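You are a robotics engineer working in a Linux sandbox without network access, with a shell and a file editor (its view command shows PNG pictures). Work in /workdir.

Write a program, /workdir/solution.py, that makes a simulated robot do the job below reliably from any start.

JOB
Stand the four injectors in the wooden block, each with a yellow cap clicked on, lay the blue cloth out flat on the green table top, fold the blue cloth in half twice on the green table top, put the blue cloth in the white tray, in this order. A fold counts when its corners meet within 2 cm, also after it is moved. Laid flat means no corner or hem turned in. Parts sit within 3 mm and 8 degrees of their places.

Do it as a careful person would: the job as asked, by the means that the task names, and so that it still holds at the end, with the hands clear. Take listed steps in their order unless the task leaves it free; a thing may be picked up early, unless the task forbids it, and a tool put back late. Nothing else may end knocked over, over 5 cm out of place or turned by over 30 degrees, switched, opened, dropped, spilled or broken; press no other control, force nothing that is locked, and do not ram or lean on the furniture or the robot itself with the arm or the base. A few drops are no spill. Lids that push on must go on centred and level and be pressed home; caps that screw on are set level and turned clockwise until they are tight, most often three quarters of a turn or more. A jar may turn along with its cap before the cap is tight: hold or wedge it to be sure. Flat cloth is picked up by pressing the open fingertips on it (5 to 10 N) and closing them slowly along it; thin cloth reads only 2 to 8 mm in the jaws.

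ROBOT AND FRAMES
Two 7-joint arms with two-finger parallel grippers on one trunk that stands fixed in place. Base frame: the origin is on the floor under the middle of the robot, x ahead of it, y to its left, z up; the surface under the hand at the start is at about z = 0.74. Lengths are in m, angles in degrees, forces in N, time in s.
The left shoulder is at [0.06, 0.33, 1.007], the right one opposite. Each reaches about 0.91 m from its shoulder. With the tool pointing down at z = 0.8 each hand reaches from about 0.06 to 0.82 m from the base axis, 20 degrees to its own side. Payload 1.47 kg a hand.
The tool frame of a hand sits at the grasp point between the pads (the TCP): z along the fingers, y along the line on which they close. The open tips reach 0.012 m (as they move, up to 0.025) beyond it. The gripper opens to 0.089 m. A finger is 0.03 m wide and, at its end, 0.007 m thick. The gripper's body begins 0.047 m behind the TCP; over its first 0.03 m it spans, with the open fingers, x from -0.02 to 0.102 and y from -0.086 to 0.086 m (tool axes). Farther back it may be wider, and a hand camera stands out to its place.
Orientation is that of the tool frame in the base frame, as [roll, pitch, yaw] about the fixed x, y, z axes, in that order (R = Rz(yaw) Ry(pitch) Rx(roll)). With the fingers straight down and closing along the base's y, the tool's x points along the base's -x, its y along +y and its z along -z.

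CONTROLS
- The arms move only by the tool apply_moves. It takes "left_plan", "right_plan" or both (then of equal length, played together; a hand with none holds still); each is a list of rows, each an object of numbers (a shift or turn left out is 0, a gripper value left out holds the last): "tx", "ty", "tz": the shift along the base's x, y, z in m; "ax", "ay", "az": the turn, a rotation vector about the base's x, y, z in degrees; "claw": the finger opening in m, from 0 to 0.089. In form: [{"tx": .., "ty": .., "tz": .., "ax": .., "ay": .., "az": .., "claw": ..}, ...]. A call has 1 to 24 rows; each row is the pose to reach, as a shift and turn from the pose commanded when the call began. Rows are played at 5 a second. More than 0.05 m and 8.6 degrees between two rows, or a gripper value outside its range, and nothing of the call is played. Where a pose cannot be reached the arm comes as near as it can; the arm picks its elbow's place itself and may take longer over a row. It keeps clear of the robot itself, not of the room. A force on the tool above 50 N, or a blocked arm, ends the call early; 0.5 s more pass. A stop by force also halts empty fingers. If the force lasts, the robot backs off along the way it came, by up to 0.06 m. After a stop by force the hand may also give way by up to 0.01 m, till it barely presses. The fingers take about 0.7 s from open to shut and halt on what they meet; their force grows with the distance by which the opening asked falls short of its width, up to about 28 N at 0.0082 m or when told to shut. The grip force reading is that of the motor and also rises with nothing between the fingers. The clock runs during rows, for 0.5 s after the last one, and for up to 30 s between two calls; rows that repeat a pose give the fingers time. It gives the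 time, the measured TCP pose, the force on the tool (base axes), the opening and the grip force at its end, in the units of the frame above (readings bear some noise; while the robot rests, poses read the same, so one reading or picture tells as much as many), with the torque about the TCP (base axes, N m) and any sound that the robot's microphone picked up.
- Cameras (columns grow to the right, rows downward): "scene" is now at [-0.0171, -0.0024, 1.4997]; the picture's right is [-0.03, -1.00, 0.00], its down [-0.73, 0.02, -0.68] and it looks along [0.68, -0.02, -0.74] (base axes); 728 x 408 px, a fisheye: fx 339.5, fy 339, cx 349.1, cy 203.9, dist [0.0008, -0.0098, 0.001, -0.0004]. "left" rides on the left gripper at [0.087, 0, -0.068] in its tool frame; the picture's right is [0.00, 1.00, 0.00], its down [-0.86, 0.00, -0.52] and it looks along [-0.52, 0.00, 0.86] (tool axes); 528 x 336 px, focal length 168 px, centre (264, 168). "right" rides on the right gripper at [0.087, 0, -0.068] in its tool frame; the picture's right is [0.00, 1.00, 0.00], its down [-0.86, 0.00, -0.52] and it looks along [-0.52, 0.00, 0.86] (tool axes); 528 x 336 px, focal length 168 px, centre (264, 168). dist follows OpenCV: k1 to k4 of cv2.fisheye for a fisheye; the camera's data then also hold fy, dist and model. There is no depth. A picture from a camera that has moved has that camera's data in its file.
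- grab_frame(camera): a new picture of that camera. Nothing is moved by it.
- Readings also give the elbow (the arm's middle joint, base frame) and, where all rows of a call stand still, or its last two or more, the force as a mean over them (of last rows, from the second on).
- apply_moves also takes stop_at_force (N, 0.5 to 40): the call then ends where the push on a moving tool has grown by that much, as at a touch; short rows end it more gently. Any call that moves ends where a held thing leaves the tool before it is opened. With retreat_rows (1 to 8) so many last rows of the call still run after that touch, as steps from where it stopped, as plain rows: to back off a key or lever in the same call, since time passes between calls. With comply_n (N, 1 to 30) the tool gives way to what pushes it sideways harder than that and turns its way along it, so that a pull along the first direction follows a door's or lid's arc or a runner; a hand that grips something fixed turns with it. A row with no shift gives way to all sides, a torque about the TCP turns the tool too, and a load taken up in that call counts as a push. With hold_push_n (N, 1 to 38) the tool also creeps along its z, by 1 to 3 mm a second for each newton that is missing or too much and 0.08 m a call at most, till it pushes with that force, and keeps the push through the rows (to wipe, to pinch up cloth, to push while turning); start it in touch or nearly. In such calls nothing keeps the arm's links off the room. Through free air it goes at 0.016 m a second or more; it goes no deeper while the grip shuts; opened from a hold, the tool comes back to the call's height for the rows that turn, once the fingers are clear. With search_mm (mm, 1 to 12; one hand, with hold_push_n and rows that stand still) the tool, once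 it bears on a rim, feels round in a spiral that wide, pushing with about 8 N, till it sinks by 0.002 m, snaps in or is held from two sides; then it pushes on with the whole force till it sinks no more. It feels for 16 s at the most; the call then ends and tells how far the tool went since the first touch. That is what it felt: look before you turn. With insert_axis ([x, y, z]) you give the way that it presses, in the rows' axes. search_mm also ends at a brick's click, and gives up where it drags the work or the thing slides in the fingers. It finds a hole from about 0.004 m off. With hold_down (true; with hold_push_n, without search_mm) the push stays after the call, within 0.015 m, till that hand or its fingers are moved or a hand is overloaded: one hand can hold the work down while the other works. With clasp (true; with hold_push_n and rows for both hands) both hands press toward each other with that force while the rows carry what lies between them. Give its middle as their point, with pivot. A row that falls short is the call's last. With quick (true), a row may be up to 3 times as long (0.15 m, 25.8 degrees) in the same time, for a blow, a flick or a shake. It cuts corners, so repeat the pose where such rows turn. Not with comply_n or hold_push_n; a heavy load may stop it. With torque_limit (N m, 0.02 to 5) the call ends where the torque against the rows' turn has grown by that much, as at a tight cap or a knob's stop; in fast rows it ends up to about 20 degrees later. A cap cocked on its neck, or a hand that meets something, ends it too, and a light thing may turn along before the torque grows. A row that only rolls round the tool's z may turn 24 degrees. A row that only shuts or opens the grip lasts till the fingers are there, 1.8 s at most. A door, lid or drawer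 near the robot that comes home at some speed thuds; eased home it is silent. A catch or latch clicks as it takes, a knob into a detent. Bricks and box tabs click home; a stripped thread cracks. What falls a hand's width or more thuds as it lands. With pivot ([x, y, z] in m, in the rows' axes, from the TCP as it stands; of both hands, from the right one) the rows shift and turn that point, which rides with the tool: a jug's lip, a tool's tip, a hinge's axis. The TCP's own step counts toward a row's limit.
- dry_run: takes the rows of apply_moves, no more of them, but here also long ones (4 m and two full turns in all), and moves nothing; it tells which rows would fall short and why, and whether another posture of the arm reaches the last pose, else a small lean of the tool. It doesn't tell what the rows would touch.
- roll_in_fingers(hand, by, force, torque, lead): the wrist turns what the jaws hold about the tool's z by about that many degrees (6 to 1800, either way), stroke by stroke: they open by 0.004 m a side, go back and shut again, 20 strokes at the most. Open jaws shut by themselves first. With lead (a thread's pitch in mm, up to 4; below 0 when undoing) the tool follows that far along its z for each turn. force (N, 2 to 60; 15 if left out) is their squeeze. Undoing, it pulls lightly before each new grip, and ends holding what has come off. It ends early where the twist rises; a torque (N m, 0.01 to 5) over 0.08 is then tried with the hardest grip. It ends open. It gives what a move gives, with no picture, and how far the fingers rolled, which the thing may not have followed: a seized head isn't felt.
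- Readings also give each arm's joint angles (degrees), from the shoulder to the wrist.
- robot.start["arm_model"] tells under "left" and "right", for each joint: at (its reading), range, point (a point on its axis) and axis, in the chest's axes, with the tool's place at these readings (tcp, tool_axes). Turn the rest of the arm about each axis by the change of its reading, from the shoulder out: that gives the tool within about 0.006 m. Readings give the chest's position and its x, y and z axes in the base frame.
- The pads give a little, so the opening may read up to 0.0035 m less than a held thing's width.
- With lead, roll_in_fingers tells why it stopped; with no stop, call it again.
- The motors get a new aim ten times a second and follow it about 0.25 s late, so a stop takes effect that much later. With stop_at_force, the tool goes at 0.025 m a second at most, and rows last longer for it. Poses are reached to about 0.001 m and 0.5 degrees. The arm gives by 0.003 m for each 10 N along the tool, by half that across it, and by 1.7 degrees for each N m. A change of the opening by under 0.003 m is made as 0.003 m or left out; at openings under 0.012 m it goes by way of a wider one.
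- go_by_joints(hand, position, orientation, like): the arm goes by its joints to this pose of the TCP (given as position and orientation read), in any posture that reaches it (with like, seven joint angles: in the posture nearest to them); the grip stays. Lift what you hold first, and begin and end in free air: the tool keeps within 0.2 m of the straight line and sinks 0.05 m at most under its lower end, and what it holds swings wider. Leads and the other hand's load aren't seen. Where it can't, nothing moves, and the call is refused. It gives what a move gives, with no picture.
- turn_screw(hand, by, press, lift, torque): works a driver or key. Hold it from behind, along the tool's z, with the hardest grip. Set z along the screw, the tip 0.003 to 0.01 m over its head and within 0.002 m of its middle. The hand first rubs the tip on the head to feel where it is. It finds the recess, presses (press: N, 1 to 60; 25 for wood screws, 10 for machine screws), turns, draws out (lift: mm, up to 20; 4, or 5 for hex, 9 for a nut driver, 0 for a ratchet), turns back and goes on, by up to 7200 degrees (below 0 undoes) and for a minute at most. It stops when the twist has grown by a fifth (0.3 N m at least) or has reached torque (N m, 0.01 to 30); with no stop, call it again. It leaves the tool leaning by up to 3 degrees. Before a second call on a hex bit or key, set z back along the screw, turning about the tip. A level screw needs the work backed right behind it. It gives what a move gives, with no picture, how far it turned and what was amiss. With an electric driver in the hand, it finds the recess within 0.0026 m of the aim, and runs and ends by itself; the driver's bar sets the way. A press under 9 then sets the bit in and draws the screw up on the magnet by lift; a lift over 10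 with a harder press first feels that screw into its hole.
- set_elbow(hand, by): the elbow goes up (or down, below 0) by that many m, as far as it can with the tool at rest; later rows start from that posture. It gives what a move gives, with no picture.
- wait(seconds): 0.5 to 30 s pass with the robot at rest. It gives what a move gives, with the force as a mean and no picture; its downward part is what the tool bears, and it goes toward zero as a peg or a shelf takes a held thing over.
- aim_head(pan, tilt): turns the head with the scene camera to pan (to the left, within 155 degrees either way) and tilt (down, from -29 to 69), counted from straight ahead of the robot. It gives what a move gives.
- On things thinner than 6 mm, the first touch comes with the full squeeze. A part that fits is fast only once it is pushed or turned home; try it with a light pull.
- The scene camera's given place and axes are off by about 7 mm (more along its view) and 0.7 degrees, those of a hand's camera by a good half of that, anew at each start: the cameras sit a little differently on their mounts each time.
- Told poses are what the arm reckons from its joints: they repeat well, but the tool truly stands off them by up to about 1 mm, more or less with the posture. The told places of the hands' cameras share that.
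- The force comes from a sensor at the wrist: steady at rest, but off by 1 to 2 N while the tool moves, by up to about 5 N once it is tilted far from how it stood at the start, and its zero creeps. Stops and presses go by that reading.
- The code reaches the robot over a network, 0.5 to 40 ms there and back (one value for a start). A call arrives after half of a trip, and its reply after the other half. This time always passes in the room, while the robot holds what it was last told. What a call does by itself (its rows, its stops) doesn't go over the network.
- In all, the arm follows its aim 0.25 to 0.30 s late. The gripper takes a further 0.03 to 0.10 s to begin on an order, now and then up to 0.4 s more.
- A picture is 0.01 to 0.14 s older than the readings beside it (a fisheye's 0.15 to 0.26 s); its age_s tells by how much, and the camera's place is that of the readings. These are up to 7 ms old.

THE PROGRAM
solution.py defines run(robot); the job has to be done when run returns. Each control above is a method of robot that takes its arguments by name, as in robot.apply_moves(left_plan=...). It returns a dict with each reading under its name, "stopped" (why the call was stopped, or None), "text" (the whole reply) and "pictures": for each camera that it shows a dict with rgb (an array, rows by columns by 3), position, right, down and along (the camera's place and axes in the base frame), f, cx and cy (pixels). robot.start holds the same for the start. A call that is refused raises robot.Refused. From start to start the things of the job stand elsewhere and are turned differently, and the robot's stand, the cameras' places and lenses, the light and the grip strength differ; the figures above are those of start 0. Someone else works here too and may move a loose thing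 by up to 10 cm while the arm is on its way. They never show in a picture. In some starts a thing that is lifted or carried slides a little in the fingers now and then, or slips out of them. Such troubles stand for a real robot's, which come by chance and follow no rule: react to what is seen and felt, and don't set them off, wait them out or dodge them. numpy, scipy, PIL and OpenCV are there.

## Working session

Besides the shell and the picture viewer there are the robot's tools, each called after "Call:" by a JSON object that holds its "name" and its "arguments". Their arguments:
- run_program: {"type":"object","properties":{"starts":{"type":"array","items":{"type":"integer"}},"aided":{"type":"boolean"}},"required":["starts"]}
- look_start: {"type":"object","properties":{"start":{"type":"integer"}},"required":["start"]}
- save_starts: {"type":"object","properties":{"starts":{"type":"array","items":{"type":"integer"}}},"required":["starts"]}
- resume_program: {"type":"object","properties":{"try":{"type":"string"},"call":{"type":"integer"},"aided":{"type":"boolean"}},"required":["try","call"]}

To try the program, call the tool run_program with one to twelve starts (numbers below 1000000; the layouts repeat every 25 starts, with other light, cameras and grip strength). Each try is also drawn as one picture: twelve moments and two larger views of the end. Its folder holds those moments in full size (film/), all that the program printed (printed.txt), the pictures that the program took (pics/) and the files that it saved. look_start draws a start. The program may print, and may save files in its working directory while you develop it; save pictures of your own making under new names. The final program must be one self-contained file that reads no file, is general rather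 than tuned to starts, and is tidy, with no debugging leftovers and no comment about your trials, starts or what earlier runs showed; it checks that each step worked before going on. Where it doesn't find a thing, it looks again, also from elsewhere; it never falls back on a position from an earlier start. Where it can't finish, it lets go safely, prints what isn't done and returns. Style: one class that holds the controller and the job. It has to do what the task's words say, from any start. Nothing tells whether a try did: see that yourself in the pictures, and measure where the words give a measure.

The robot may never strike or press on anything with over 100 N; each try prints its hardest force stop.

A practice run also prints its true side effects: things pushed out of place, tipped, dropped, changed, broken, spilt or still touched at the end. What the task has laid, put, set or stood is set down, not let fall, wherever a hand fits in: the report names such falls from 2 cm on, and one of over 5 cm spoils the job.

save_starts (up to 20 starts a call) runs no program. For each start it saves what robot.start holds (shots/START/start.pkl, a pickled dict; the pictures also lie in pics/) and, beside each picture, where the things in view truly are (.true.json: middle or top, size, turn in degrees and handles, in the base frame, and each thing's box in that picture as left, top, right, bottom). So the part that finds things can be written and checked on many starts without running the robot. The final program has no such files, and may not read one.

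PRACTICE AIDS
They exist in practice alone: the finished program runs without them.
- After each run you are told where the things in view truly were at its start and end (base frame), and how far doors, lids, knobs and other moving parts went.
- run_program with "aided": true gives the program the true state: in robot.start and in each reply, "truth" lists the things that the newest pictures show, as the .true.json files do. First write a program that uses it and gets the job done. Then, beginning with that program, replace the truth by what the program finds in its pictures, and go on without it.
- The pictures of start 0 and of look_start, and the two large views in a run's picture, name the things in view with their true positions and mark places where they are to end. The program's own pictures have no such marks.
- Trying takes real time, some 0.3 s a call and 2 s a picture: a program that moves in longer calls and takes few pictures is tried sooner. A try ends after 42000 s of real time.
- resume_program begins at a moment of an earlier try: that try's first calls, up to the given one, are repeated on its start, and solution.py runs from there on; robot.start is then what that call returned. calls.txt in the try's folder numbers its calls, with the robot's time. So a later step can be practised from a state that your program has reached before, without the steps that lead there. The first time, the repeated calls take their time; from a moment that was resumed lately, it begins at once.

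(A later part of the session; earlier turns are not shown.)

```bash
cd /workdir && cat dev/04_finding.py
```

```text
# ---------------------------------------------------------------------- finding things

def ramp(value, low, high):
    return np.clip((value - low) / (high - low), 0, 1)


def enclosed(mask):
    return (ndimage.binary_fill_holes(mask) & ~mask).astype(np.float32)


def read_colours(view):
    """Give a view a map for each colour that tells things apart."""
    red, blue = tints(cv2.GaussianBlur(view.rgb, (0, 0), 0.6))
    view.light = view.rgb.mean(axis=-1)
    grey = np.exp(-(red ** 2 + blue ** 2) / 0.15 ** 2)
    yellow = ramp(-blue - red, 0.25, 0.45) * ramp(-blue, 0.3, 0.42) * ramp(red, -0.16, -0.06) * ramp(view.light, 10, 20)
    view.maps = {"injector": ramp(grey, 0.15, 0.6) * (1 - ramp(-red - blue, 0.09, 0.2) * ramp(-red, -0.02, 0.04)),
                 "cap": np.maximum(cv2.morphologyEx(yellow, cv2.MORPH_CLOSE, np.ones((3, 3))), enclosed(yellow > 0.5)),
                 "steel": ramp(grey, 0.15, 0.6) * ramp(view.light, 55, 85),
                 "wood": np.exp(-((red - 0.3) ** 2 + (blue + 0.37) ** 2) / 0.17 ** 2) * ramp(view.light, 35, 60),
                 "blue": ramp(blue, 0.08, 0.2) * ramp(-red, 0.05, 0.15),
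                 "green": is_green(view.rgb).astype(np.float32)}
    return view


def evidence(views, colour, places):
    """How much of a colour the views show at these places, and how many of them see each."""
    total = count = 0.0
    for view in views:
        pixels = project(view, places)
        seen = sample(view.free, pixels)
        total, count = total + seen * sample(view.maps[colour], pixels), count + seen
    return total / np.maximum(count, 0.5), count


def box_pattern(name, places):
    """Weights for the colour at places on the level of a box's top, in the box's axes."""
    half = np.array(SIZES[name][:2]) / 2
    beyond = (np.abs(places[..., :2]) - half).max(axis=-1)
    parts = [((beyond < 0) & (beyond > (-0.012 if name == "basket" else -1)), 1.0), ((beyond > 0) & (beyond < 0.012), -0.6)]
    if name in ("block", "rack"):
        hole = np.hypot(places[..., :1], places[..., 1:2] - HOLES).min(axis=-1) < HOLE_RADIUS
        parts = [(parts[0][0] & ~hole, 1.0), parts[1], (hole, -0.6 if name == "block" else -0.1)]
    return sum(mask * weight / mask.sum() for mask, weight in parts).astype(np.float32)


def fit_edges(views, name, box):
    """The box moved till the outline of its top lies on edges of the pictures, and how clear these edges are."""
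    run = np.linspace(-0.85, 0.85, 24)
    sides = [(normal, np.roll(normal, 1)) for normal in np.array([(1, 0), (-1, 0), (0, 1), (0, -1)], float)]
    points = [at((normal + part * along) * box.half[:2], 0) for normal, along in sides for part in run]
    normals = [at(normal, 0) for normal, _ in sides for _ in run]
    if name in ("block", "rack"):
        for hole, angle in product(HOLES, range(0, 360, 30)):
            points.append([0, hole, 0] + heading(angle) * HOLE_RADIUS)
            normals.append(heading(angle))
    points, normals = np.array(points), np.array(normals)

    def moved(change):
        return make_box(box.top + at(change, 0) * 0.001, box.yaw + change[2] * 0.5, 2 * box.half)

    def dullness(change, reach):
        trial = moved(change)
        pairs = trial.top + np.stack([points + normals * reach, points - normals * reach]) @ trial.turn.T
        total = count = 0.0
        for view in views:
            pixels = project(view, pairs)
            (outer, inner), seen = sample(view.rgb, pixels), sample(view.free, pixels).min(axis=0)
            contrast = np.linalg.norm(outer - inner, axis=1) / (np.linalg.norm(outer + inner, axis=1) + 40)
            total, count = total + seen @ np.sqrt(contrast), count + seen.sum()
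        return -total / max(count, len(points) / 2)

    change = np.zeros(3)
    for reach, stride in ((0.003, 2.5), (0.001, 0.8)):
        simplex = change + np.vstack([np.zeros(3), np.eye(3) * stride])
        fit = minimize(dullness, change, args=(reach,), method="Nelder-Mead",
                       options={"initial_simplex": simplex, "xatol": 0.05, "fatol": 1e-3})
        change = fit.x
    return moved(change), -fit.fun + np.mean([dullness(change + off, 0.001) for off in ([5, 5, 0], [-5, -5, 0])])


def find_box(views, name, middle, reach, turns=range(-90, 90, 4)):
    """The box of this name whose top lies on the level of the middle and within reach of it, with its scores."""
    colour = {"block": "wood", "rack": "steel", "tray": "steel", "basket": "blue"}[name]
    step = 0.002 if name in ("block", "rack") else 0.004
    radius = np.hypot(*SIZES[name][:2]) / 2 + 0.015
    grid, patch = level_grid(middle, np.add(reach, radius), step), level_grid(np.zeros(3), radius, step)
    shown, best = evidence(views, colour, grid)[0].astype(np.float32), (-np.inf, None)
    for yaw in turns:
        score = cv2.matchTemplate(shown, box_pattern(name, patch @ spin(UP * np.radians(yaw))), cv2.TM_CCORR)
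        if score.max() > best[0]:
            row, column = np.add(np.unravel_index(np.argmax(score), score.shape), len(patch) // 2)
            best = (float(score.max()), make_box(grid[row, column], yaw, SIZES[name]))
    box, clearness = fit_edges(views, name, best[1])
    box.match, box.clearness = best[0], clearness
    return box


def table_edges(views, middle):
    """The lines (normal and offset) that bound the green top in front and on the right."""
    grid = level_grid(middle, (0.55, 0.9), 0.004)
    green = ndimage.binary_opening(evidence(views, "green", grid)[0] > 0.45, iterations=2)
    labels, count = ndimage.label(green)
    if count == 0:
        raise Trouble("the green table top is not in view")
    largest = green & (np.bincount(labels[green])[labels] > 150)
    corners = cv2.boxPoints(cv2.minAreaRect(grid[largest][:, :2].astype(np.float32))).astype(float)
    normals = np.array([unit(a + b - 2 * corners.mean(axis=0)) for a, b in zip(corners, np.roll(corners, 1, axis=0))])
    return np.column_stack([normals, (normals * corners).sum(axis=1)])[normals.sum(axis=1) < 0]


def inside_by(edges, places):
    """How far places lie inside the table's edges."""
    return (edges[:, 2] - np.asarray(places)[..., :2] @ edges[:, :2].T).min(axis=-1)


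def prepare(view, scene):
    """Work out for each pixel how far it can see, and whether an injector would stand out there."""
    directions = rays(view, np.dstack(np.indices(view.free.shape)[::-1]))
    view.directions = directions / np.linalg.norm(directions, axis=-1, keepdims=True)
    depths = {name: entry_depth(make_box(box.top + UP * 0.001, box.yaw, 2 * box.half + 0.003), view.place, view.directions)
              for name, box in scene.boxes.items() if name != "board"}
    rack = scene.boxes["rack"]
    solid = [entry_depth(box, view.place, view.directions) for box in (scene.boxes["board"], *rack_parts(rack))]
    view.depth = np.minimum.reduce([depths["block"], depths["basket"], *solid]).clip(0, 9).astype(np.float32)
    ground = view.place + directions * (scene.table - view.place[2]) / np.minimum(directions[..., 2:], -1e-3)
    plain = np.isinf(depths["rack"]) & np.isinf(depths["tray"]) & (inside_by(scene.edges, ground) > 0.008)
    view.telling = {"injector": view.free & plain, "cap": view.free.copy()}


def window(view, thing, margin):
    """The rows and columns of the pixels that pass near a thing, and how far outside it they pass."""
    pixels = project(view, skin_of(thing))
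    spare = margin * view.f / max((thing.place - view.place) @ view.axes[:, 2], 0.05) + 1
    low = np.clip(pixels.min(axis=0) - spare, 0, view.free.shape[::-1]).astype(int)
    high = np.clip(pixels.max(axis=0) + spare + 1, 0, view.free.shape[::-1]).astype(int)
    rows, columns = np.mgrid[low[1]:high[1], low[0]:high[0]].reshape(2, -1)
    outside = outline_distance(thing, view.place, view.directions[rows, columns])
    return rows[outside < margin], columns[outside < margin], outside[outside < margin]


def claim(views, thing):
    """Take the pixels of a known thing out of the search for others."""
    for view in views:
        rows, columns, _ = window(view, thing, 0.002)
        for kind, telling in view.telling.items():
            telling[rows, columns] &= (view.maps[kind][rows, columns] > 0.5) & (kind != thing.kind)


def fit_outline(views, thing, vary, count):
    """The thing, changed by vary, whose outline agrees best with its colour in the views."""
    patches = []
    for view in views:
        rows, columns, _ = window(view, thing, 0.007)
        distance = np.linalg.norm(thing.place - view.place)
        use = view.telling[thing.kind][rows, columns] & (view.depth[rows, columns] > distance - 0.008)
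        if use.sum() > 10:
            patches.append((view.place, view.directions[rows[use], columns[use]], 0.45 * distance / view.f,
                            view.maps[thing.kind][rows[use], columns[use]]))
    if not patches:
        return make_thing(thing.kind, thing.place, thing.axis)
    shown = np.concatenate([patch[3] for patch in patches])

    def drawn(change):
        trial = vary(thing, change)
        return np.concatenate([0.5 - 0.5 * np.tanh(outline_distance(trial, origin, directions) / (2 * blur))
                               for origin, directions, blur, _ in patches])

    fit = least_squares(lambda change: np.r_[drawn(change - 10) - shown, 0.05 * (change - 10)], np.full(count, 10.0),
                        diff_step=0.02, ftol=1e-3, xtol=1e-3, max_nfev=15)
    model = drawn(fit.x - 10)
    fitted = vary(thing, fit.x - 10)
    fitted.misfit = ((model - shown) ** 2).sum() / max(model.sum(), 1.0)
    fitted.seen = model.sum() > 60
    fitted.sound = fitted.seen and model @ shown > 0.75 * (model @ model) and fitted.misfit < 0.42
    return fitted


def freely(thing, change):
    frame = frame_of(thing.axis)
    return make_thing(thing.kind, thing.place + change[:3] * 0.001, thing.axis + frame[:, :2] @ change[3:] * 0.03)


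def on_its_level(thing, change):
    return make_thing(thing.kind, thing.place + at(change, 0) * 0.001, spin(UP * change[2] * 0.1) @ thing.axis)


def best_guess(views, scene, origin, direction):
    """The injector on a ray that agrees best with the views."""
    axes = np.array([heading(turn) * np.cos(rise) + UP * np.sin(rise) for rise in np.radians([-30, -15, -3, 8, 22, 37, 52, 66, 79, 90])
                     for turn in np.linspace(0, 360, max(int(40 * np.cos(rise)), 1), endpoint=False)])
    spots = origin + np.outer((scene.table + np.arange(0.012, 0.125, 0.006) - origin[2]) / direction[2], direction)
    places = spots[:, None, None] - np.arange(-0.02, 0.031, 0.008)[:, None, None] * axes
    axes = np.broadcast_to(axes, places.shape).reshape(-1, 3)
    places = places.reshape(-1, 3)
    height = places[:, 2] - depth_below("injector", axes[:, 2]) - scene.table
    perched = (axes[:, 2] > 0.85) & (box_distance(scene.boxes["block"], places - 0.04 * axes) < 0.003)
    keep = (height > -0.005) & ((height < 0.018) | perched)
    places, axes = places[keep], axes[keep]
    marks = np.array([(along, 0, 1) for along in (-41, -33, 33, 41)] + [(along, side, 1) for along in (-24, -12, 0, 12, 24) for side in (-6, 6)]
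                     + [(along, side, -0.5) for along in (-36, -18, 0, 18, 36) for side in (-17, 17)] + [(-53, 0, -1), (53, 0, -1)])
    total = np.zeros(len(places))
    for view in views:
        sight = places - view.place
        distance = np.linalg.norm(sight, axis=1, keepdims=True)
        across = np.cross(axes, sight / distance)
        sine = np.linalg.norm(across, axis=1, keepdims=True) + 1e-6
        pixels = project(view, places[:, None] + 0.001 * (marks[:, :1] * axes[:, None] + marks[:, 1:2] * (across / sine)[:, None]))
        told = sample(view.telling["injector"], pixels) * (sample(view.depth, pixels) > distance - 0.012)
        grey, steel = sample(view.maps["injector"], pixels), sample(view.maps["steel"], pixels)
        told[:, -2:] *= sine > 0.4
        total += (told * np.where(marks[:, 2] > 0, 2 * grey - 1, marks[:, 2] * grey)).sum(axis=1)
        total += ((told * (2 * steel - grey))[:, 4:14] @ np.sign(marks[4:14, 0])) * 0.3 * sine[:, 0]
    best = np.argmax(total)
    return make_thing("injector", places[best], axes[best])


def supports(scene, place):
    """The levels on which a thing at this place may rest."""
    board = scene.boxes["board"]
    beyond = (np.abs((place - board.top) @ board.turn) - board.half)[:2].max()
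    return [level for level, fits in ((scene.table, beyond > -0.004), (board.top[2], beyond < 0.004)) if fits]


def fit_injector(views, scene, guess):
    """The injector near a guess; one that lies flat is held to the level on which it lies."""
    found = fit_outline(views, fit_outline(views, guess, freely, 5), freely, 5)
    sunk = found.place[2] - depth_below("injector", found.axis[2]) < min(supports(scene, found.place)) - 0.005
    if sunk or abs(found.axis[2]) < 0.17:
        eye = min((view.place for view in views), key=lambda place: np.linalg.norm(place - found.place))
        starts = [eye + (found.place - eye) * (level + 0.0124 - eye[2]) / (found.place[2] - eye[2]) for level in supports(scene, found.place)]
        flat = min((fit_outline(views, make_thing("injector", start, found.axis * [1, 1, 0]), on_its_level, 3) for start in starts),
                   key=lambda fit: fit.misfit)
        if sunk or flat.misfit < 1.25 * found.misfit + 0.03:
            found = flat
    shine = evidence(views, "steel", found.place + np.outer([0.004, 0.012, 0.02, 0.028], found.axis))[0].max()
    found.sound = found.sound and shine > 0.3 and inside_by(scene.edges, found.place) > 0
    return found


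def fit_cap(views, scene, spots):
    """The cap near one of these spots, standing, upside down or on its side."""
    fits = [fit_outline(views, make_thing("cap", at(spot, level + depth_below("cap", axis[2])), axis), on_its_level, 3)
            for spot, level in spots for axis in (UP, heading(0), heading(60), heading(120))]
    cap = min(fits, key=lambda fit: fit.misfit)
    frame = frame_of(cap.axis)[:, :2].T
    ring = np.array([heading(angle)[:2] for angle in range(0, 360, 45)]) @ frame
    shade = {}
    for end in (1, -1):
        face, votes = cap.place + end * 0.007 * cap.axis, [(0.0, 0.02)]
        for view in views:
            sight = view.place - face
            facing, (bore, rim) = end * unit(sight) @ cap.axis, project(view, face + np.stack([ring * 0.003, ring * 0.0072]))
            if facing > 0.25 and sample(view.free, bore).min() > 0.9 and sample(view.depth, bore).min() > np.linalg.norm(sight):
                darker = 1 - sample(view.light, bore).mean() / max(np.median(sample(view.light, rim)), 1.0)
                votes.append((darker - 0.15, facing ** 2 * (0.15 / np.linalg.norm(sight)) ** 2))
        shade[end] = np.dot(*np.transpose(votes))
    cap.sure = abs(shade[1] - shade[-1])
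    if shade[1] > shade[-1]:
        cap.axis = -cap.axis
    return cap


def find_loose(views, scene, kind, wanted):
    """Things of a kind that lie or stand about, found by explaining the thickest patches of their colour."""
    found, spent = [], [np.zeros(view.free.shape, np.uint8) for view in views]
    for _ in range(wanted + 8):
        seeds = []
        for view, used in zip(views, spent):
            reach = (scene.table + 0.015 - view.place[2]) / np.minimum(view.directions[..., 2], -1e-3)
            ground = view.place + view.directions * reach[..., None]
            open_ground = (np.abs(ground[..., :2] - scene.area[0]) < scene.area[1]).all(axis=-1) & (view.depth > reach - 0.06)
            patch = (cv2.blur(view.maps[kind], (3, 3)) > 0.5) & view.telling[kind] & open_ground & (used == 0)
            thickness = cv2.distanceTransform(patch.astype(np.uint8), cv2.DIST_L2, 3) * reach.clip(0, 0.4) / view.f
            seeds.append((thickness.max(), np.unravel_index(np.argmax(thickness), thickness.shape)))
        index = int(np.argmax([seed[0] for seed in seeds]))
        view, (thickness, (row, column)) = views[index], seeds[index]
        if len(found) == wanted or thickness < (0.005 if kind == "injector" else 0.003):
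            break
        cv2.circle(spent[index], (int(column), int(row)), 12, 1, -1)
        if kind == "injector":
            thing = fit_injector(views, scene, best_guess(views, scene, view.place, view.directions[row, column]))
        else:
            spots = [(on_level(view, [column, row], level + 0.008), level) for level in (scene.table, scene.boxes["board"].top[2])]
            spots = [(spot, level) for spot, level in spots if level in supports(scene, spot)] or spots
            thing = fit_cap(views, scene, spots)
        if DEBUG > 1: print('   try', kind, thing.place, thing.axis, 'mis %.2f' % thing.misfit, thing.sound, index, row, column)
        if thing.sound:
            found.append(thing)
            claim(views, thing)
    return found


def clutter(views, hole):
    """How uneven the top looks round a hole in the views that see it best: an injector in it always hides some."""
    ring = np.array([heading(angle) * radius for angle in range(0, 360, 15) for radius in (0.0125, 0.015)])
    spreads = []
    for view in views:
        pixels = project(view, hole + ring)
        if sample(view.free, pixels).min() > 0.9 and unit(view.place - hole)[2] < 0.99:
            colours = np.log(sample(view.rgb, pixels) + 10)
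            spreads.append(np.quantile(np.linalg.norm(colours - np.median(colours, axis=0), axis=1), 0.85))
    return float(np.mean(sorted(spreads)[:2])) if spreads else np.inf
```

```bash
cd /workdir && cat dev/11_looking.py dev/12_handling.py
```

```text
    # ------------------------------------------------------------------ looking

    def view(self, hand):
        """A new picture of a hand's camera, with its pose and its colours set right."""
        self.call("wait", seconds=0.5)
        view = make_view(self.call("grab_frame", camera=hand)["pictures"][hand], self.mounts[hand], self.gains[hand])
        if self.width(hand) < OPEN - 0.004:
            points, hidden = gripper_points(round(self.width(hand), 3)), np.zeros(view.free.shape, np.uint8)
            for side, low, high in product((1, -1), (-0.016,), (0.03,)):
                finger = points[(side * points[:, 1] >= 0) & (points[:, 2] > low) & (points[:, 2] < high)]
                cv2.fillConvexPoly(hidden, cv2.convexHull(project(view, placed(finger, [self.pose(hand)])[0]).astype(np.int32)), 1)
            hidden[250:] = 1
            view.free = view.free & (cv2.dilate(hidden, np.ones((9, 9), np.uint8)) == 0)
        return read_colours(view)

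    def watch(self, hand, eye, targets, liked=None):
        """A view of some places from an eye point, or from as little above it as the hand's room allows."""
        room, now = obstacles(self.scene), self.axes(hand) if liked is None else liked
        best = (np.inf, None)
        for rise in np.arange(0, 0.2, 0.025):
            place, options = np.asarray(eye, float) + UP * rise, []
            for yaw, pitch in product(range(-170, 180, 20), (0, -15, -30, -45)):
                axes = attitude(yaw, pitch)
                camera = Record(place=place, axes=axes @ CAMERA_AXES, f=185.0, centre=np.array([264.0, 168.0]))
                missed = 1 - sample(gripper_mask(), project(camera, targets)).mean()
                turn = Rotation.from_matrix(axes @ now.T).magnitude()
                options.append((5 * missed + (0.15 if liked is None else 0.8) * turn + 12 * rise + 0.3 * attitude_costs(axes, self.azimuth(hand, place)), axes))
            for cost, axes in sorted(options, key=lambda option: option[0]):
                pose = (place - axes @ CAMERA_AT, axes)
                if cost < best[0] and clearance(room, placed(gripper_points(OPEN), [pose]))[0] > 0.015:
                    effort = strain(self.posture(hand, *pose))
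                    if effort < 1.1:
                        best = min(best, (cost + effort ** 2, pose), key=lambda option: option[0])
        if best[1] is not None:
            self.travel(hand, best[1], OPEN)
        return self.view(hand)

    def calibrate(self, hand, middle):
        """Find how the hand's camera sits on its mount, from views of the bare table."""
        azimuth, pictures, best = self.azimuth(hand, middle), [], np.inf
        for twist, pitch, height in ((-80, -20, 0.22), (-25, 0, 0.18), (25, -28, 0.25), (80, -20, 0.22), (40, 0, 0.17), (-45, -25, 0.2)):
            axes = attitude(azimuth + twist, pitch)
            sight = axes @ CAMERA_AXES[:, 2]
            eye = middle + sight * height / sight[2] - heading(azimuth + twist) * 0.03
            self.travel(hand, (eye - axes @ CAMERA_AT, axes), OPEN)
            view = self.view(hand)
            pictures.append(dict(view.picture, rgb=view.rgb))
            if len(pictures) in (4, 6):
                error, best = mount_error(pictures, middle)
                self.mounts[hand] = error
                if best < 0.0005:
                    break
        if DEBUG: print('cal', hand, self.mounts[hand], best)

    def park(self, hand):
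        place = self.chest + [0.38, SIDE[hand] * 0.45, 0.08]
        self.travel(hand, (place, attitude(0)), OPEN)

    def set_up(self):
        """Get to know the cameras and the things that stay where they are."""
        scene, views = self.scene, []
        for hand in HANDS:
            self.swing(hand, self.chest + [0.42, 0.05 + SIDE[hand] * 0.29, 0.1], attitude(0, -30))
            self.grip(hand, OPEN)
        for hand in HANDS:
            view = self.view(hand)
            shown = view.rgb[is_green(view.rgb) & view.free]
            if len(shown) < 2000:
                raise Trouble("the green table top is not in view")
            self.gains[hand] = TABLE_COLOUR / np.median(shown, axis=0)
            views.append(read_colours(make_view(view.picture, self.mounts[hand], self.gains[hand])))
        middle = at(self.chest + [0.55, 0, 0], scene.table)
        scene.edges = table_edges(views, middle)
        block = find_box(views, "block", middle + [0, 0.1, 0.062], (0.3, 0.5))
        bare = at(block.top + [0.03, -0.33, 0], scene.table)
        self.park("left")
        self.calibrate("right", bare)
        self.park("right")
        self.calibrate("left", bare)
        square = lattice((-0.12, 0, 0.2, 0.42), (-0.25, 0, 0.35), [-0.05])
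        views = [self.watch("left", block.top + [0.1, side, 0.36], block.top + square) for side in (-0.15, 0.1)]
        scene.boxes = {"block": find_box(views, "block", block.top, 0.15),
                       "rack": find_box(views, "rack", at(block.top, scene.table + 0.06), 0.18, range(-40, 41, 4)),
                       "tray": find_box(views, "tray", at(block.top + [0.25, 0, 0], scene.table + 0.022), (0.15, 0.3), range(-44, 46, 4)),
                       "basket": find_box(views, "basket", at(block.top + [0, 0.25, 0], scene.table + 0.045), 0.15, range(-24, 25, 4))}
        self.place_board()
        grid = level_grid(bare + [0, -0.25, 0.02], 0.28, 0.005)
        cloth = grid[ndimage.binary_opening(evidence(views, "blue", grid)[0] > 0.4, iterations=2)]
        if len(cloth):
            scene.heaps = [make_box((cloth.min(axis=0) + cloth.max(axis=0)) / 2 + UP * 0.03, 0.0, np.ptp(cloth, axis=0) + [0.02, 0.02, 0.05])]

    def place_board(self):
        scene, rack = self.scene, self.scene.boxes["rack"]
        board = make_box(rack.top - RACK_ON_BOARD * rack.turn[:, 0] - UP * SIZES["rack"][2], rack.yaw, SIZES["board"])
        scene.boxes["board"] = board
        scene.area = (board.top[:2] + [0.03, -0.17], np.array([0.22, 0.35]))

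    def follow_box(self, views, name, reach):
        """Bring a box up to date, on the level where it shows best."""
        old, table = self.scene.boxes[name], self.scene.table
        levels = (table + 0.062, table + 0.05) if name == "block" else (old.top[2],)
        finds = [find_box(views, name, at(old.top, level), reach, old.yaw + np.arange(-32, 33, 4)) for level in levels]
        found = max(finds, key=lambda box: box.match + box.clearness + 0.1 * (box.top[2] == old.top[2]))
        if found.match > 0.25:
            self.scene.boxes[name] = found

    def survey(self):
        """Find the block, the injectors and the caps anew, looking from more places while some are missing."""
        scene, views = self.scene, []
        eyes = [(0.02, -0.3), (0.02, -0.17), (0.045, -0.04), (0.045, 0.07), (-0.09, 0.05),
                (-0.08, -0.08), (0.14, 0.0), (-0.03, 0.14), (-0.08, -0.25), (0.12, -0.25)]
        if self.position("left")[1] > scene.boxes["board"].top[1] - 0.1:
            eyes[:5] = eyes[4::-1]
        for eye in eyes:
            board = scene.boxes["board"]
            targets = board.top + lattice(np.linspace(-0.14, 0.16, 5), eye[1] + np.linspace(-0.13, 0.08, 4), [0]) @ board.turn.T
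            views.append(self.watch("left", board.top + board.turn @ at(eye, 0.24), targets, attitude(-90, -15)))
            if len(views) in (5, 7, 10):
                self.read_scene(views)
                if len(scene.things) == 8:
                    break

    def read_scene(self, views):
        scene = self.scene
        self.follow_box(views, "rack", 0.11)
        self.follow_box(views, "block", 0.13)
        self.place_board()
        for view in views:
            prepare(view, scene)
        known, scene.views, scene.things = [thing.seat for thing in scene.things], views, []
        for name in ("block", "rack"):
            for index, hole in enumerate(holes_of(scene.boxes[name])):
                filled = clutter(views, hole) > (0.22 if (name, index) in known else 0.27)
                capped = name == "block" and evidence(views, "cap", hole + lattice((-0.004, 0.004), (-0.004, 0.004), [0.048]))[0].mean() > 0.55
                for kind, height, there in (("injector", 0.002, filled), ("cap", 0.043, filled and capped)):
                    if there:
                        scene.things.append(make_thing(kind, hole + UP * height, UP, (name, index)))
                        claim(views, scene.things[-1])
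        for kind in PROFILES:
            scene.things += find_loose(views, scene, kind, max(4 - len(self.things(kind)), 0))

    def things(self, kind, seat=None):
        """The things of a kind: all, those in the block or the rack, or the loose ones."""
        return [thing for thing in self.scene.things if thing.kind == kind and seat in (None, thing.seat[0])]

    def look_closer(self, thing, eyes):
        """Fit a thing anew to views from close by; tell whether it is still there."""
        scene = self.scene
        views = [self.watch("left", thing.place + eye, thing.place + lattice((-0.035, 0.035), (-0.035, 0.035), [0])) for eye in eyes]
        return self.refit(thing, views + sorted(scene.views, key=lambda view: apart(view.place, thing.place))[:2])

    def refit(self, thing, views):
        scene = self.scene
        for view in views:
            prepare(view, scene)
        for other in scene.things:
            if other is not thing:
                claim(views, other)
        if thing.kind == "cap":
            found = fit_cap(views, scene, [(thing.place, level) for level in supports(scene, thing.place)])
        else:
            found = fit_injector(views, scene, thing)
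        if DEBUG and (not found.sound or np.linalg.norm(found.place - thing.place) > 0.003 or found.axis @ thing.axis < 0.99): print('  refit', thing.kind, found.place - thing.place, found.axis, 'mis %.2f sure %.2f' % (found.misfit, found.sure), found.sound)
        if found.sound and np.linalg.norm(found.place - thing.place) < 0.012:
            vars(thing).update(vars(found))
            return True
        self.doubted.append(thing.place)
        return sum(np.linalg.norm(place - thing.place) < 0.008 for place in self.doubted) > 1

    # ------------------------------------------------------------------ handling

    def plan(self, thing, goals):
        """The best way for the left hand to take a thing and bring it to one of the goals, or None."""
        room, local, ways = obstacles(self.scene, thing), hold_attitudes(), holds(thing.kind)
        ends = [thing] + goals
        axes = np.array([frame_of(end.axis) @ local for end in ends])
        costs = np.array([attitude_costs(turned, self.azimuth("left", end.place)) + end.cost for end, turned in zip(ends, axes)])
        for place, turned in self.failed:
            if np.linalg.norm(place - thing.place) < 0.01:
                costs[0] += 1.5 * np.exp(-((axes[0] - turned) ** 2).sum(axis=(-1, -2)) / 0.3)
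        pairs = costs[0][None, :, None] + costs[1:, None]

        @lru_cache(maxsize=None)
        def judge(index, turn, lean):
            turned = axes[index, turn, lean]
            cost = hold_costs(room, ends[index], turned, ways, self.least_room)
            if not np.isfinite(cost).any():
                return cost
            effort = strain(self.posture("left", *hold_pose(ends[index], turned, ways[0])))
            return cost + (effort ** 2 if effort < 1.15 else np.inf)

        best, extras = None, np.array([hold.cost for hold in ways])
        for flat in np.argsort(pairs, axis=None)[:np.isfinite(pairs).sum()]:
            goal, turn, turn_there, lean = map(int, np.unravel_index(flat, pairs.shape))
            if (best and pairs.flat[flat] > best.cost - 0.25) or judge.cache_info().misses > 700:
                break
            if np.isfinite(judge(0, turn, lean)).any():
                total = pairs.flat[flat] + extras + judge(0, turn, lean) + judge(goal + 1, turn_there, lean)
                if total.min() < (best.cost if best else np.inf):
                    hold = ways[np.argmin(total)]
                    best = Record(cost=total.min(), thing=thing, hold=hold, goal=goals[goal], axes=axes[0, turn, lean],
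                                  axes_there=axes[goal + 1, turn_there, lean])
        return best

    def failures(self, thing):
        """How often a hold on a thing has failed where it is now."""
        return sum(np.linalg.norm(place - thing.place) < 0.01 for place, _ in self.failed)

    def creep(self, goal, force, step=0.005):
        """Move the left hand to a place until it meets something; tell how far short it stopped."""
        self.move("left", goal, step=step, stop_at_force=force)
        return float(np.linalg.norm(self.position("left") - goal))

    def back_off(self, opening):
        """Open the left hand's fingers and draw them out along themselves."""
        self.grip("left", opening)
        self.shift("left", -0.04 * self.axes("left")[:, 2], step=0.015)

    def holding(self, plan):
        return abs(self.width("left") - plan.hold.width) < (0.006 if plan.thing.kind == "cap" else 0.0035)

    def take(self, plan):
        """Take the planned hold and lift the thing free; tell whether it is in the hand."""
        thing, hold = plan.thing, plan.hold
        place, axes = hold_pose(thing, plan.axes, hold)
        self.failed.append((thing.place, axes))
        if not self.travel("left", (place - 0.04 * axes[:, 2], axes), hold.opening):
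            return False
        if thing.seat[0] == "loose":
            view = self.view("left")
            prepare(view, self.scene)
            for other in self.scene.things:
                if other is not thing:
                    claim([view], other)
            found = fit_outline([view], thing, on_its_level, 3)
            if DEBUG and (not found.sound or apart(found.place, thing.place) > 0.003): print('  hover', found.place - thing.place, 'mis %.2f' % found.misfit, found.sound)
            gone = (found.seen and not found.sound) or apart(found.place, thing.place) > 0.007
            if gone and self.failures(thing) < 2:
                return False
        if self.creep(place, 6) > 0.003:
            if DEBUG: print('  blocked', self.position("left") - place)
            self.back_off(hold.opening)
            return False
        self.grip("left", 0.0)
        skin = skin_of(thing)
        plan.skin = (skin - place) @ axes
        if self.holding(plan):
            room, body = obstacles(self.scene, thing), placed(gripper_points(hold.width), [(place, axes)])[0]
            away = unit(-self.scene.boxes["rack"].turn[:, 0] + 0.3 * UP)

            def snugness(way):
                offsets = [way * 0.01, way * 0.02] + [way * 0.02 + UP * rise for rise in (0.01, 0.02, 0.03, 0.04)]
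                return -min(clearance(room, np.array([np.vstack([body, skin]) + offset for offset in offsets])).min(), 0.002)

            ways = [UP] if thing.axis[2] > 0.95 else [UP, -axes[:, 2], unit(thing.axis + 0.3 * UP), away]
            out = place + 0.02 * min(ways, key=snugness)
            rise = 0.035 if thing.seat[0] != "loose" or thing.axis[2] > 0.95 and thing.kind == "injector" else 0.005
            if self.follow({"left": [out, out + UP * rise]}, step=0.005, stop_at_force=15) and self.holding(plan):
                self.failed.pop()
                return True
            if self.holding(plan):
                self.creep(place, 6)
        if DEBUG: print('  no hold', self.width("left"), self.state["stopped"])
        self.back_off(hold.opening)
        return False

    def bring(self, plan, above):
        """Carry the held thing to a little above its goal."""
        place, axes = hold_pose(plan.goal, plan.axes_there, plan.hold)
        self.travel("left", (place + UP * above, axes), held=plan)
        return self.holding(plan) and np.linalg.norm(self.position("left") - place - UP * above) < 0.005

    def set_down(self, plan):
        """Put the held thing on the table at its goal."""
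        if self.bring(plan, 0.02) or self.holding(plan):
            self.creep(hold_pose(plan.goal, plan.axes_there, plan.hold)[0], 4, 0.004)
        self.back_off(min(plan.hold.opening + 0.004, OPEN))

    def free_spot(self, thing):
        """A roomy place on the bare table within easy reach of the left hand."""
        scene, board = self.scene, self.scene.boxes["board"]
        spots = at(board.top, scene.table + 0.01) + lattice(np.arange(-0.1, 0.145, 0.015), np.arange(-0.42, -0.15, 0.015), [0])
        size = 0.045 if thing.kind == "injector" else 0.01
        room = np.min([box_distance(box, spots) for box in (*scene.boxes.values(), *scene.heaps)], axis=0) - 0.03
        for other in scene.things:
            if other is not thing:
                room = np.minimum(room, thing_distance(other, spots))
        room = np.minimum(room - size, inside_by(scene.edges, spots) - 0.03)
        stained = evidence(scene.views, "injector", spots[:, None] + lattice((-0.025, 0, 0.025), (-0.025, 0, 0.025), [-0.01]))[0].mean(axis=1)
        reach = np.linalg.norm((spots - self.chest - self.models["left"].point[0])[:, :2], axis=1)
        score = np.minimum(room, 0.055) - 0.03 * stained - 0.6 * np.maximum(np.abs(reach - 0.52) - 0.12, 0)
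        return spots[np.argmax(score - 0.02 * np.linalg.norm(spots - thing.place, axis=1))]

    def resting_goals(self, thing, rises):
        """Ways for a thing to be set on a free spot, with its axis rising by these angles at these costs."""
        spot, goals = self.free_spot(thing), []
        azimuth = self.azimuth("left", spot)
        for rise, cost in rises:
            for turn in range(0, 360, 30) if abs(rise) < 90 else [0]:
                axis = heading(azimuth + turn) * np.cos(np.radians(rise)) + UP * np.sin(np.radians(rise))
                for drop in (0.0003,) if thing.kind == "injector" else (0.0003, 0.003):
                    goal = make_thing(thing.kind, at(spot, self.scene.table + depth_below(thing.kind, axis[2]) + drop), axis)
                    goal.cost = cost + 100 * drop + (0.4 * abs(abs(wrap(turn)) - 90) / 90 if thing.kind == "injector" else 0)
                    goals.append(goal)
        return goals

    def slide(self, name, by):
        """Take the block, or the wall of the laundry basket, between the fingers and slide it."""
        box, options = self.scene.boxes[name], []
        room = obstacles(self.scene, box)
        if name == "block":
            spots, yaws, opening, shut = box.top + np.outer((0, 0.023, -0.023, 0.046, -0.046, 0.07, -0.07), box.turn[:, 1]), (-90, 90), 0.066, 0.0
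        else:
            wall = box.top - box.turn[:, 1] * (box.half[1] - 0.003)
            spots, yaws, opening, shut = wall + np.outer((0, 0.02, -0.02, 0.04, -0.04, 0.06, -0.06), box.turn[:, 0]), (0,), 0.018, 0.013
        for spot, yaw, roll in product(spots, yaws, (0, 10, -10)):
            axes = attitude(box.yaw + yaw, 0, roll)
            pose = (spot - UP * 0.011 - axes[:, 2] * tip_reach(opening), axes)
            free = clearance(room, placed(gripper_points(opening), [(pose[0] + UP * rise, axes) for rise in (0, 0.02, 0.04)])).min()
            effort = max(strain(self.posture("left", pose[0] + part * by, axes)) for part in (0, 1))
            options.append((effort ** 2 + 10 * apart(spot, spots[0]) + abs(roll) / 20 - 300 * min(free, 0.004), free, pose))
        _, free, (place, axes) = min(options, key=lambda option: option[0])
        if DEBUG: print('  slide', name, by, free, place)
        if free < 0 or not self.travel("left", (place + UP * 0.05, axes), opening):
            return False
        reached = self.creep(place, 8) < 0.004
        if reached:
            self.grip("left", shut)
            start = self.position("left")
            self.creep(start + by, 22)
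            done = (self.position("left") - start) * [1, 1, 0]
            self.scene.boxes[name] = make_box(box.top + done, box.yaw, 2 * box.half)
            self.slid[name] = self.slid.get(name, 0) + done
        self.grip("left", opening)
        self.shift("left", UP * 0.05, step=0.015)
        return reached
```

```bash
cd /workdir && cat dev/13_injectors.py dev/dbg.py dev/e13.py lg.sh v.sh b.sh dev/build.py
```

```text
    # ------------------------------------------------------------------ injectors and caps

    def in_the_open(self, thing):
        return min(box_distance(box, thing.place) for box in self.scene.boxes.values()) > 0.055

    def examine(self, thing):
        """Look at a loose thing from above and from a side; a cap on its side is looked at from both ends."""
        if thing.kind == "injector":
            along = unit(thing.axis * [1, 1, 0]) if thing.axis[2] < 0.8 else unit((self.scene.boxes["block"].top - thing.place) * [-1, -1, 0])
            return self.look_closer(thing, [UP * 0.14 + along * 0.07, UP * 0.14 - along * 0.07])
        views = [self.watch("left", thing.place + UP * 0.11, thing.place + lattice((-0.02, 0.02), (-0.02, 0.02), [0]))]
        if not self.refit(thing, views):
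            return False
        for end in (1, -1):
            if abs(thing.axis[2]) < 0.5 and thing.sure < 0.25:
                ends = unit(thing.axis * np.sign(thing.axis @ (thing.place - self.chest))) * end
                views.append(self.watch("left", thing.place + UP * 0.11 + ends * 0.09, thing.place + lattice((-0.02, 0.02), (-0.02, 0.02), [0])))
                self.refit(thing, views)
        return True

    def lay_out(self, thing):
        """A plan to set a loose thing on the bare table: as it lies, but a cap that is there already is turned up."""
        rise = 0 if thing.kind == "injector" or abs(thing.axis[2]) < 0.5 else 90 * np.sign(thing.axis[2])
        if thing.kind == "cap" and rise < 90 and self.in_the_open(thing):
            rise += 70
        return self.plan(thing, self.resting_goals(thing, [(rise, 0.0)]))

    def hole_goals(self):
        block, goals = self.scene.boxes["block"], []
        taken = [thing.seat[1] for thing in self.things("injector", "block")]
        for index, hole in enumerate(holes_of(block)):
            if index not in taken:
                goals.append(make_thing("injector", hole + UP * 0.002, UP, ("block", index)))
                goals[-1].cost = 0.6 * (len(goals) - 1)
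        return goals

    def move_out(self, thing):
        """Lay a thing out if it can be taken; tell whether anything was tried."""
        if self.lay_out(thing) is None:
            return False
        if self.examine(thing):
            plan = self.lay_out(thing)
            if plan is None:
                return False
            if self.take(plan):
                self.set_down(plan)
        return True

    def give_up_hold(self, plan):
        """Lay what the hand holds on the bare table again."""
        if not self.holding(plan):
            self.back_off(OPEN)
            return
        self.shift("left", UP * 0.05, step=0.015)
        local, room = frame_of(plan.goal.axis).T @ plan.axes_there, obstacles(self.scene, plan.thing)
        options = []
        for goal, turn in product(self.resting_goals(plan.thing, [(0, 0.0), (90, 0.0 if plan.thing.kind == "cap" else 9.0)]), range(0, 360, 15)):
            axes = frame_of(goal.axis) @ spin(UP * np.radians(turn)) @ local
            options.append((attitude_costs(axes, self.azimuth("left", goal.place)) + goal.cost, goal, axes))
        for cost, goal, axes in sorted(options, key=lambda option: option[0]):
            pose = hold_pose(goal, axes, plan.hold)
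            if clearance(room, placed(gripper_points(plan.hold.opening), [pose]))[0] > -0.001 and strain(self.posture("left", *pose)) < 1.15:
                plan.goal, plan.axes_there = goal, axes
                break
        self.set_down(plan)

    def insert(self, thing):
        """Stand an injector in a free hole of the block; tell whether anything was tried."""
        if self.plan(thing, self.hole_goals()) is None:
            return False
        if thing.seat[0] == "loose" and not self.examine(thing):
            return True
        plan = self.plan(thing, self.hole_goals())
        if plan is None or not self.take(plan):
            return plan is not None
        if self.bring(plan, 0.057) and self.sink(hold_pose(plan.goal, plan.axes_there, plan.hold)[0]):
            self.back_off(plan.hold.opening)
        else:
            self.give_up_hold(plan)
        return True

    def sink(self, seat):
        """Lower the held injector into its hole; circling the nozzle in the hole brings the loose block into line."""
        for force in (3, 5, 8, 12):
            self.creep(seat - UP * 0.012, force, 0.004)
            left = self.position("left")[2] - seat[2]
            if DEBUG: print('  sink', left, self.force("left"), self.width("left"))
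            if left < 0.012:
                if left > 0.003:
                    self.creep(seat - UP * 0.004, 10, 0.003)
                return left > -0.009
            if left > 0.038 or self.width("left") < 0.015:
                return False
            centre = seat + UP * (max(left, 0.024) + 0.004)
            self.follow({"left": [centre] + [centre + heading(turn * 24) * (0.0072 - 0.0012 * turn / 42) for turn in range(42)] + [centre]})
        return False

    def put_on(self, cap):
        """Put a standing cap on an injector that has none; tell whether anything was tried."""
        capped, goals = [thing.seat for thing in self.things("cap", "block")], []
        for injector in self.things("injector", "block"):
            if injector.seat not in capped:
                goals.append(make_thing("cap", injector.place + UP * 0.042, UP, injector.seat))
                goals[-1].cost = 0.0
        if not goals:
            return False
        if not self.examine(cap):
            return True
        if cap.axis[2] < 0.5:
            plan = self.lay_out(cap)
            if plan and self.take(plan):
                self.set_down(plan)
            return plan is not None
        plan = self.plan(cap, goals[:1])
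        if plan is None or not self.take(plan):
            return plan is not None
        seat, self.heard = hold_pose(plan.goal, plan.axes_there, plan.hold)[0], ""
        if self.bring(plan, 0.02):
            self.move("left", seat + UP * 0.015)
            self.creep(seat - UP * 0.006, 3, 0.002)
            if DEBUG: print('  cap touch', self.position("left") - seat)
            if self.position("left")[2] > seat[2] + 0.004:
                self.call("apply_moves", left_plan=[{}] * 3, hold_push_n=10, search_mm=4)
                if DEBUG: print('  cap search', self.position("left") - seat, self.force("left"))
            if -0.0045 < self.position("left")[2] - seat[2] < 0.004 and self.holding(plan):
                top = plan.goal.place + (self.position("left") - seat) * [1, 1, 0] + UP * 0.007
                self.back_off(plan.hold.opening)
                self.press(top, plan.goal.seat)
                return True
        self.give_up_hold(plan)
        return True

    def press(self, top, seat):
        """Press a cap home with the shut fingertips, and listen for its click."""
        axes = attitude(self.scene.boxes["block"].yaw - 90)
        self.travel("left", (top + UP * (TIP + 0.012), axes), 0.0)
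        self.creep(top + UP * (TIP - 0.006), 3, 0.002)
        rest = self.position("left")
        for force in (20, 38, 38):
            if "snap" not in self.heard and rest[2] > top[2] + TIP - 0.005:
                self.call("apply_moves", left_plan=[{}] * 9, hold_push_n=force)
        if DEBUG: print('  press', rest - top - UP * TIP, self.heard)
        if "snap" in self.heard:
            self.clicked.add(seat)
        self.shift("left", UP * 0.06, step=0.02)

    def make_room(self, thing):
        """Slide the block or the laundry basket away from a thing that cannot be taken."""
        boxes = self.scene.boxes
        board, block, basket = boxes["board"], boxes["block"], boxes["basket"]
        side, way = -np.sign((thing.place - block.top) @ block.turn[:, 0]), 0.0
        room = obstacles(self.scene, block, board, *self.things("injector", "block"), *self.things("cap", "block"))
        front = block.place + lattice([side * block.half[0]], np.linspace(-1, 1, 25) * block.half[1], (-0.018, -0.01, 0.02)) @ block.turn.T
        while clearance(room, front + block.turn[:, 0] * side * (way + 0.005)) > 0.003 and \
                abs((block.top - board.top) @ board.turn[:, 0] + side * way) < 0.07:
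            way += 0.005
        slides = [("block", block.turn[:, 0] * side * way)] if way > 0.012 and box_distance(block, thing.place) < 0.09 else []
        if "basket" not in self.slid and box_distance(basket, thing.place) < 0.06:
            slides.insert(int(box_distance(basket, thing.place) > 0.03), ("basket", basket.turn[:, 1] * 0.04))
        return any(self.slide(name, by) for name, by in slides)

    def next_step(self):
        """Do the next thing that brings the injectors and caps nearer their places; tell whether there was one."""
        loose = sorted(self.things("cap", "loose") + self.things("injector", "loose"), key=self.failures)
        standing = [thing for thing in loose if thing.kind == "injector" and thing.axis[2] > 0.9]
        lying = [thing for thing in loose if thing.kind == "cap" or thing.axis[2] <= 0.9]
        cramped = [thing for thing in lying if not self.in_the_open(thing)]
        for self.least_room in (ROOMY, TIGHT):
            if any(map(self.move_out, cramped)) or any(map(self.insert, standing + self.things("injector", "rack"))):
                return True
            if any(map(self.make_room, cramped + standing)) or any(map(self.move_out, standing)):
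                return True
        for name, by in list(self.slid.items()):
            if self.slide(name, -by):
                del self.slid[name]
                return True
        ready = {kind: [thing for thing in lying if thing.kind == kind and self.in_the_open(thing)] for kind in PROFILES}
        for self.least_room in (ROOMY, TIGHT):
            if any(map(self.insert, ready["injector"])) or any(map(self.move_out, ready["injector"])):
                return True
        for cap in self.things("cap", "block"):
            if cap.seat not in self.clicked:
                self.heard = ""
                self.press(cap.place + UP * 0.007, cap.seat)
                return True
        return any(map(self.put_on, ready["cap"]))

    def injectors_done(self):
        return (len(self.things("injector", "block")) == 4 and not self.slid
                and sum(cap.seat in self.clicked for cap in self.things("cap", "block")) == 4)

    def stand_injectors(self):
        idle = 0
        for _ in range(50):
            self.survey()
            if self.injectors_done():
                return
            idle = 0 if self.next_step() else idle + 1
            if idle == 3:
                break
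        raise Trouble("not all four injectors stand in the block with their caps clicked on")

import time, pickle, builtins, os
np.set_printoptions(precision=4,suppress=True,linewidth=200,legacy='1.25')
_log=open('log.txt','w')
def print(*a,**k): builtins.print(*a,file=_log,flush=True,**k)
START=int(os.getcwd().split('start')[-1]) if 'start' in os.getcwd() else 0
DEBUG=1
class Dbg(Job):
    truth=None; n=0; limit=900; dumps=0
    def call(s,name,**k):
        s.n+=1
        if s.n>s.limit: raise RuntimeError('call limit')
        o=Job.call(s,name,**k)
        if o.get('truth'):
            s.truth=o['truth']
            for t in s.truth: s.seen[t['name'],tuple(t.get('centre',()))]=t
        if o.get('stopped') and not k.get('stop_at_force'): print('  #%d STOP'%s.n,name,o['stopped'])
        for line in o['text'].split('\n'):
            if line.strip() and line!='taken' and not line.startswith(('stopped in','left_','right_','clock','chest','head pan','left joints','right joints','truth')): print('  #%d TEXT'%s.n,line[:300])
        return o
    def follow(s,paths,**k):
        ok=Job.follow(s,paths,**k)
        if not ok and not s.state.get('stopped'):
            for h in paths: print('  #%d SHORT'%s.n,h,paths[h][-1][0],s.position(h),s.joints(h))
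        return ok
    def true(s,n): return [t for t in (s.truth or s.robot.start.get('truth') or []) if t['name']==n]
    def survey(s):
        Job.survey(s); sc=s.scene; b=sc.boxes['board'].top
        T=[t for t in s.seen.values()] if s.truth else []
        I=lambda v:'(%s)'%','.join('%d'%round(x) for x in v)
        out=[]
        for t in sc.things:
            if t.seat[0]=='loose':
                e=''
                c=[x for x in T if t.kind in x['name'] and 'board' not in x['name']]
                if c:
                    x=min(c,key=lambda x:np.linalg.norm(t.place-x['centre'])); d=np.linalg.norm(t.place-x['centre'])
                    if d>0.0045: e+='!err%d'%(d*1000)
                    if abs(np.degrees(np.arccos(np.clip(t.axis[2],-1,1)))-x['tilt'])>8: e+='!tilt%d'%x['tilt']
                out.append(t.kind[0]+I((t.place-b)*1000)+('^' if t.axis[2]>.9 else 'v' if t.axis[2]<-.9 else '%d'%bearing(t.axis))+e)
        print('#%d S%d blk%s%.0f'%(s.n,len(sc.views),I((sc.boxes['block'].top-b)[:2]*1000),sc.boxes['block'].yaw),''.join(t.kind[0]+t.seat[0][0]+str(t.seat[1]) for t in sc.things if t.seat[0]!='loose'),*out)
        if s.dumps<getattr(s,'maxdumps',0) or len(sc.things)!=8 and s.dumps<3:
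            s.dumps+=1; pickle.dump(dict(pics=[v.picture for v in sc.views],mount=s.mounts['left'],gain=s.gains['left'],truth=T,boxes=sc.boxes,edges=sc.edges,area=sc.area,heaps=sc.heaps,things=sc.things),open('survey%d.pkl'%s.n,'wb'))
        s.seen={}
    def take(s,p):
        A=lambda m:'(%d,%d,%d)'%tuple(Rotation.from_matrix(m@DOWN).as_euler('ZYX',degrees=True).round()); I=lambda v:'(%s)'%','.join('%d'%round(x*1000) for x in v); b=s.scene.boxes['board'].top
        print('  #%d TAKE'%s.n,p.thing.kind[0]+I(p.thing.place-b),'c%.1f'%p.cost,A(p.axes),'->',A(p.axes_there),I(p.goal.place-b),'E'*p.hold.endwise,I([p.hold.along,p.hold.local[0],p.hold.opening]))
        return Job.take(s,p)
    seen={}
    def pic(s,c): return s.call('grab_frame',camera=c)['pictures'][c]
    def cl(s,tag='',cam='scene'):
        s.pic(cam)
        for c in s.true('blue cloth'):
            print('#%d %.1f %s'%(s.n,s.state['clock'],tag),c['own_corners'],c['lies_open'],c['top_z'],'w',s.width('left'),s.width('right'))
            return np.array(c['own_corners'])
def spread(k): return max(np.linalg.norm(a-b) for a in k for b in k)
def run(robot):
    j=Dbg(robot); j.limit=800
    try:
        j.set_up(); print({k:(b.top.round(3),round(b.yaw,1)) for k,b in j.scene.boxes.items()},j.scene.heaps and j.scene.heaps[0].top)
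        j.stand_injectors(); print('DONE',j.n,j.state['clock'])
    except Exception:
        import traceback; print(traceback.format_exc())
#!/bin/bash
# lg.sh run [grep -v pattern]: condensed logs
for d in /workdir/runs/$1*; do echo "== $(basename $d)"; grep -v '   try' $d/log.txt | grep -Ev "${2:-^cal|^\{}" | sed 's/array//g; s/np.float64//g; s/  */ /g; s/\.\]/]/g; s/\. / /g; s/\., /,/g; s/\[ /[/g; s/injector/inj/g; s/ , /,/g' | cut -c1-${3:-170}; done
#!/bin/bash
# v.sh run n : log + montage of last n pics
cd /workdir; cat runs/$1/log.txt | sed 's/np.float64//g; s/array//g' | cut -c1-230; python3 dev/mont.py pics/m.png ${3:-3} ${4:-1.3} $(ls runs/$1/pics/*.png | tail -$2 | sed 's/\(right\|left\).png$/&@110,0,420,240/; s/scene.png$/&@260,100,570,340/')
#!/bin/bash
cd /workdir; (cat dev/ecommon.py; echo; cat "$@") > /tmp/x.py; python3 dev/build.py /tmp/x.py; python3 -m py_compile solution.py
import sys,glob
parts=sorted(glob.glob('/workdir/dev/[0-9][0-9]_*.py'))
s=''.join(open(p).read() for p in parts)
if len(sys.argv)>1:
    s=s.replace('\ndef run(robot):','\ndef run_final(robot):')
    s+='\n'+open('/workdir/dev/dbg.py').read()+'\n'+open(sys.argv[1]).read()
open('/workdir/solution.py','w').write(s)
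open('/workdir/dev/built.py','w').write(s)
```

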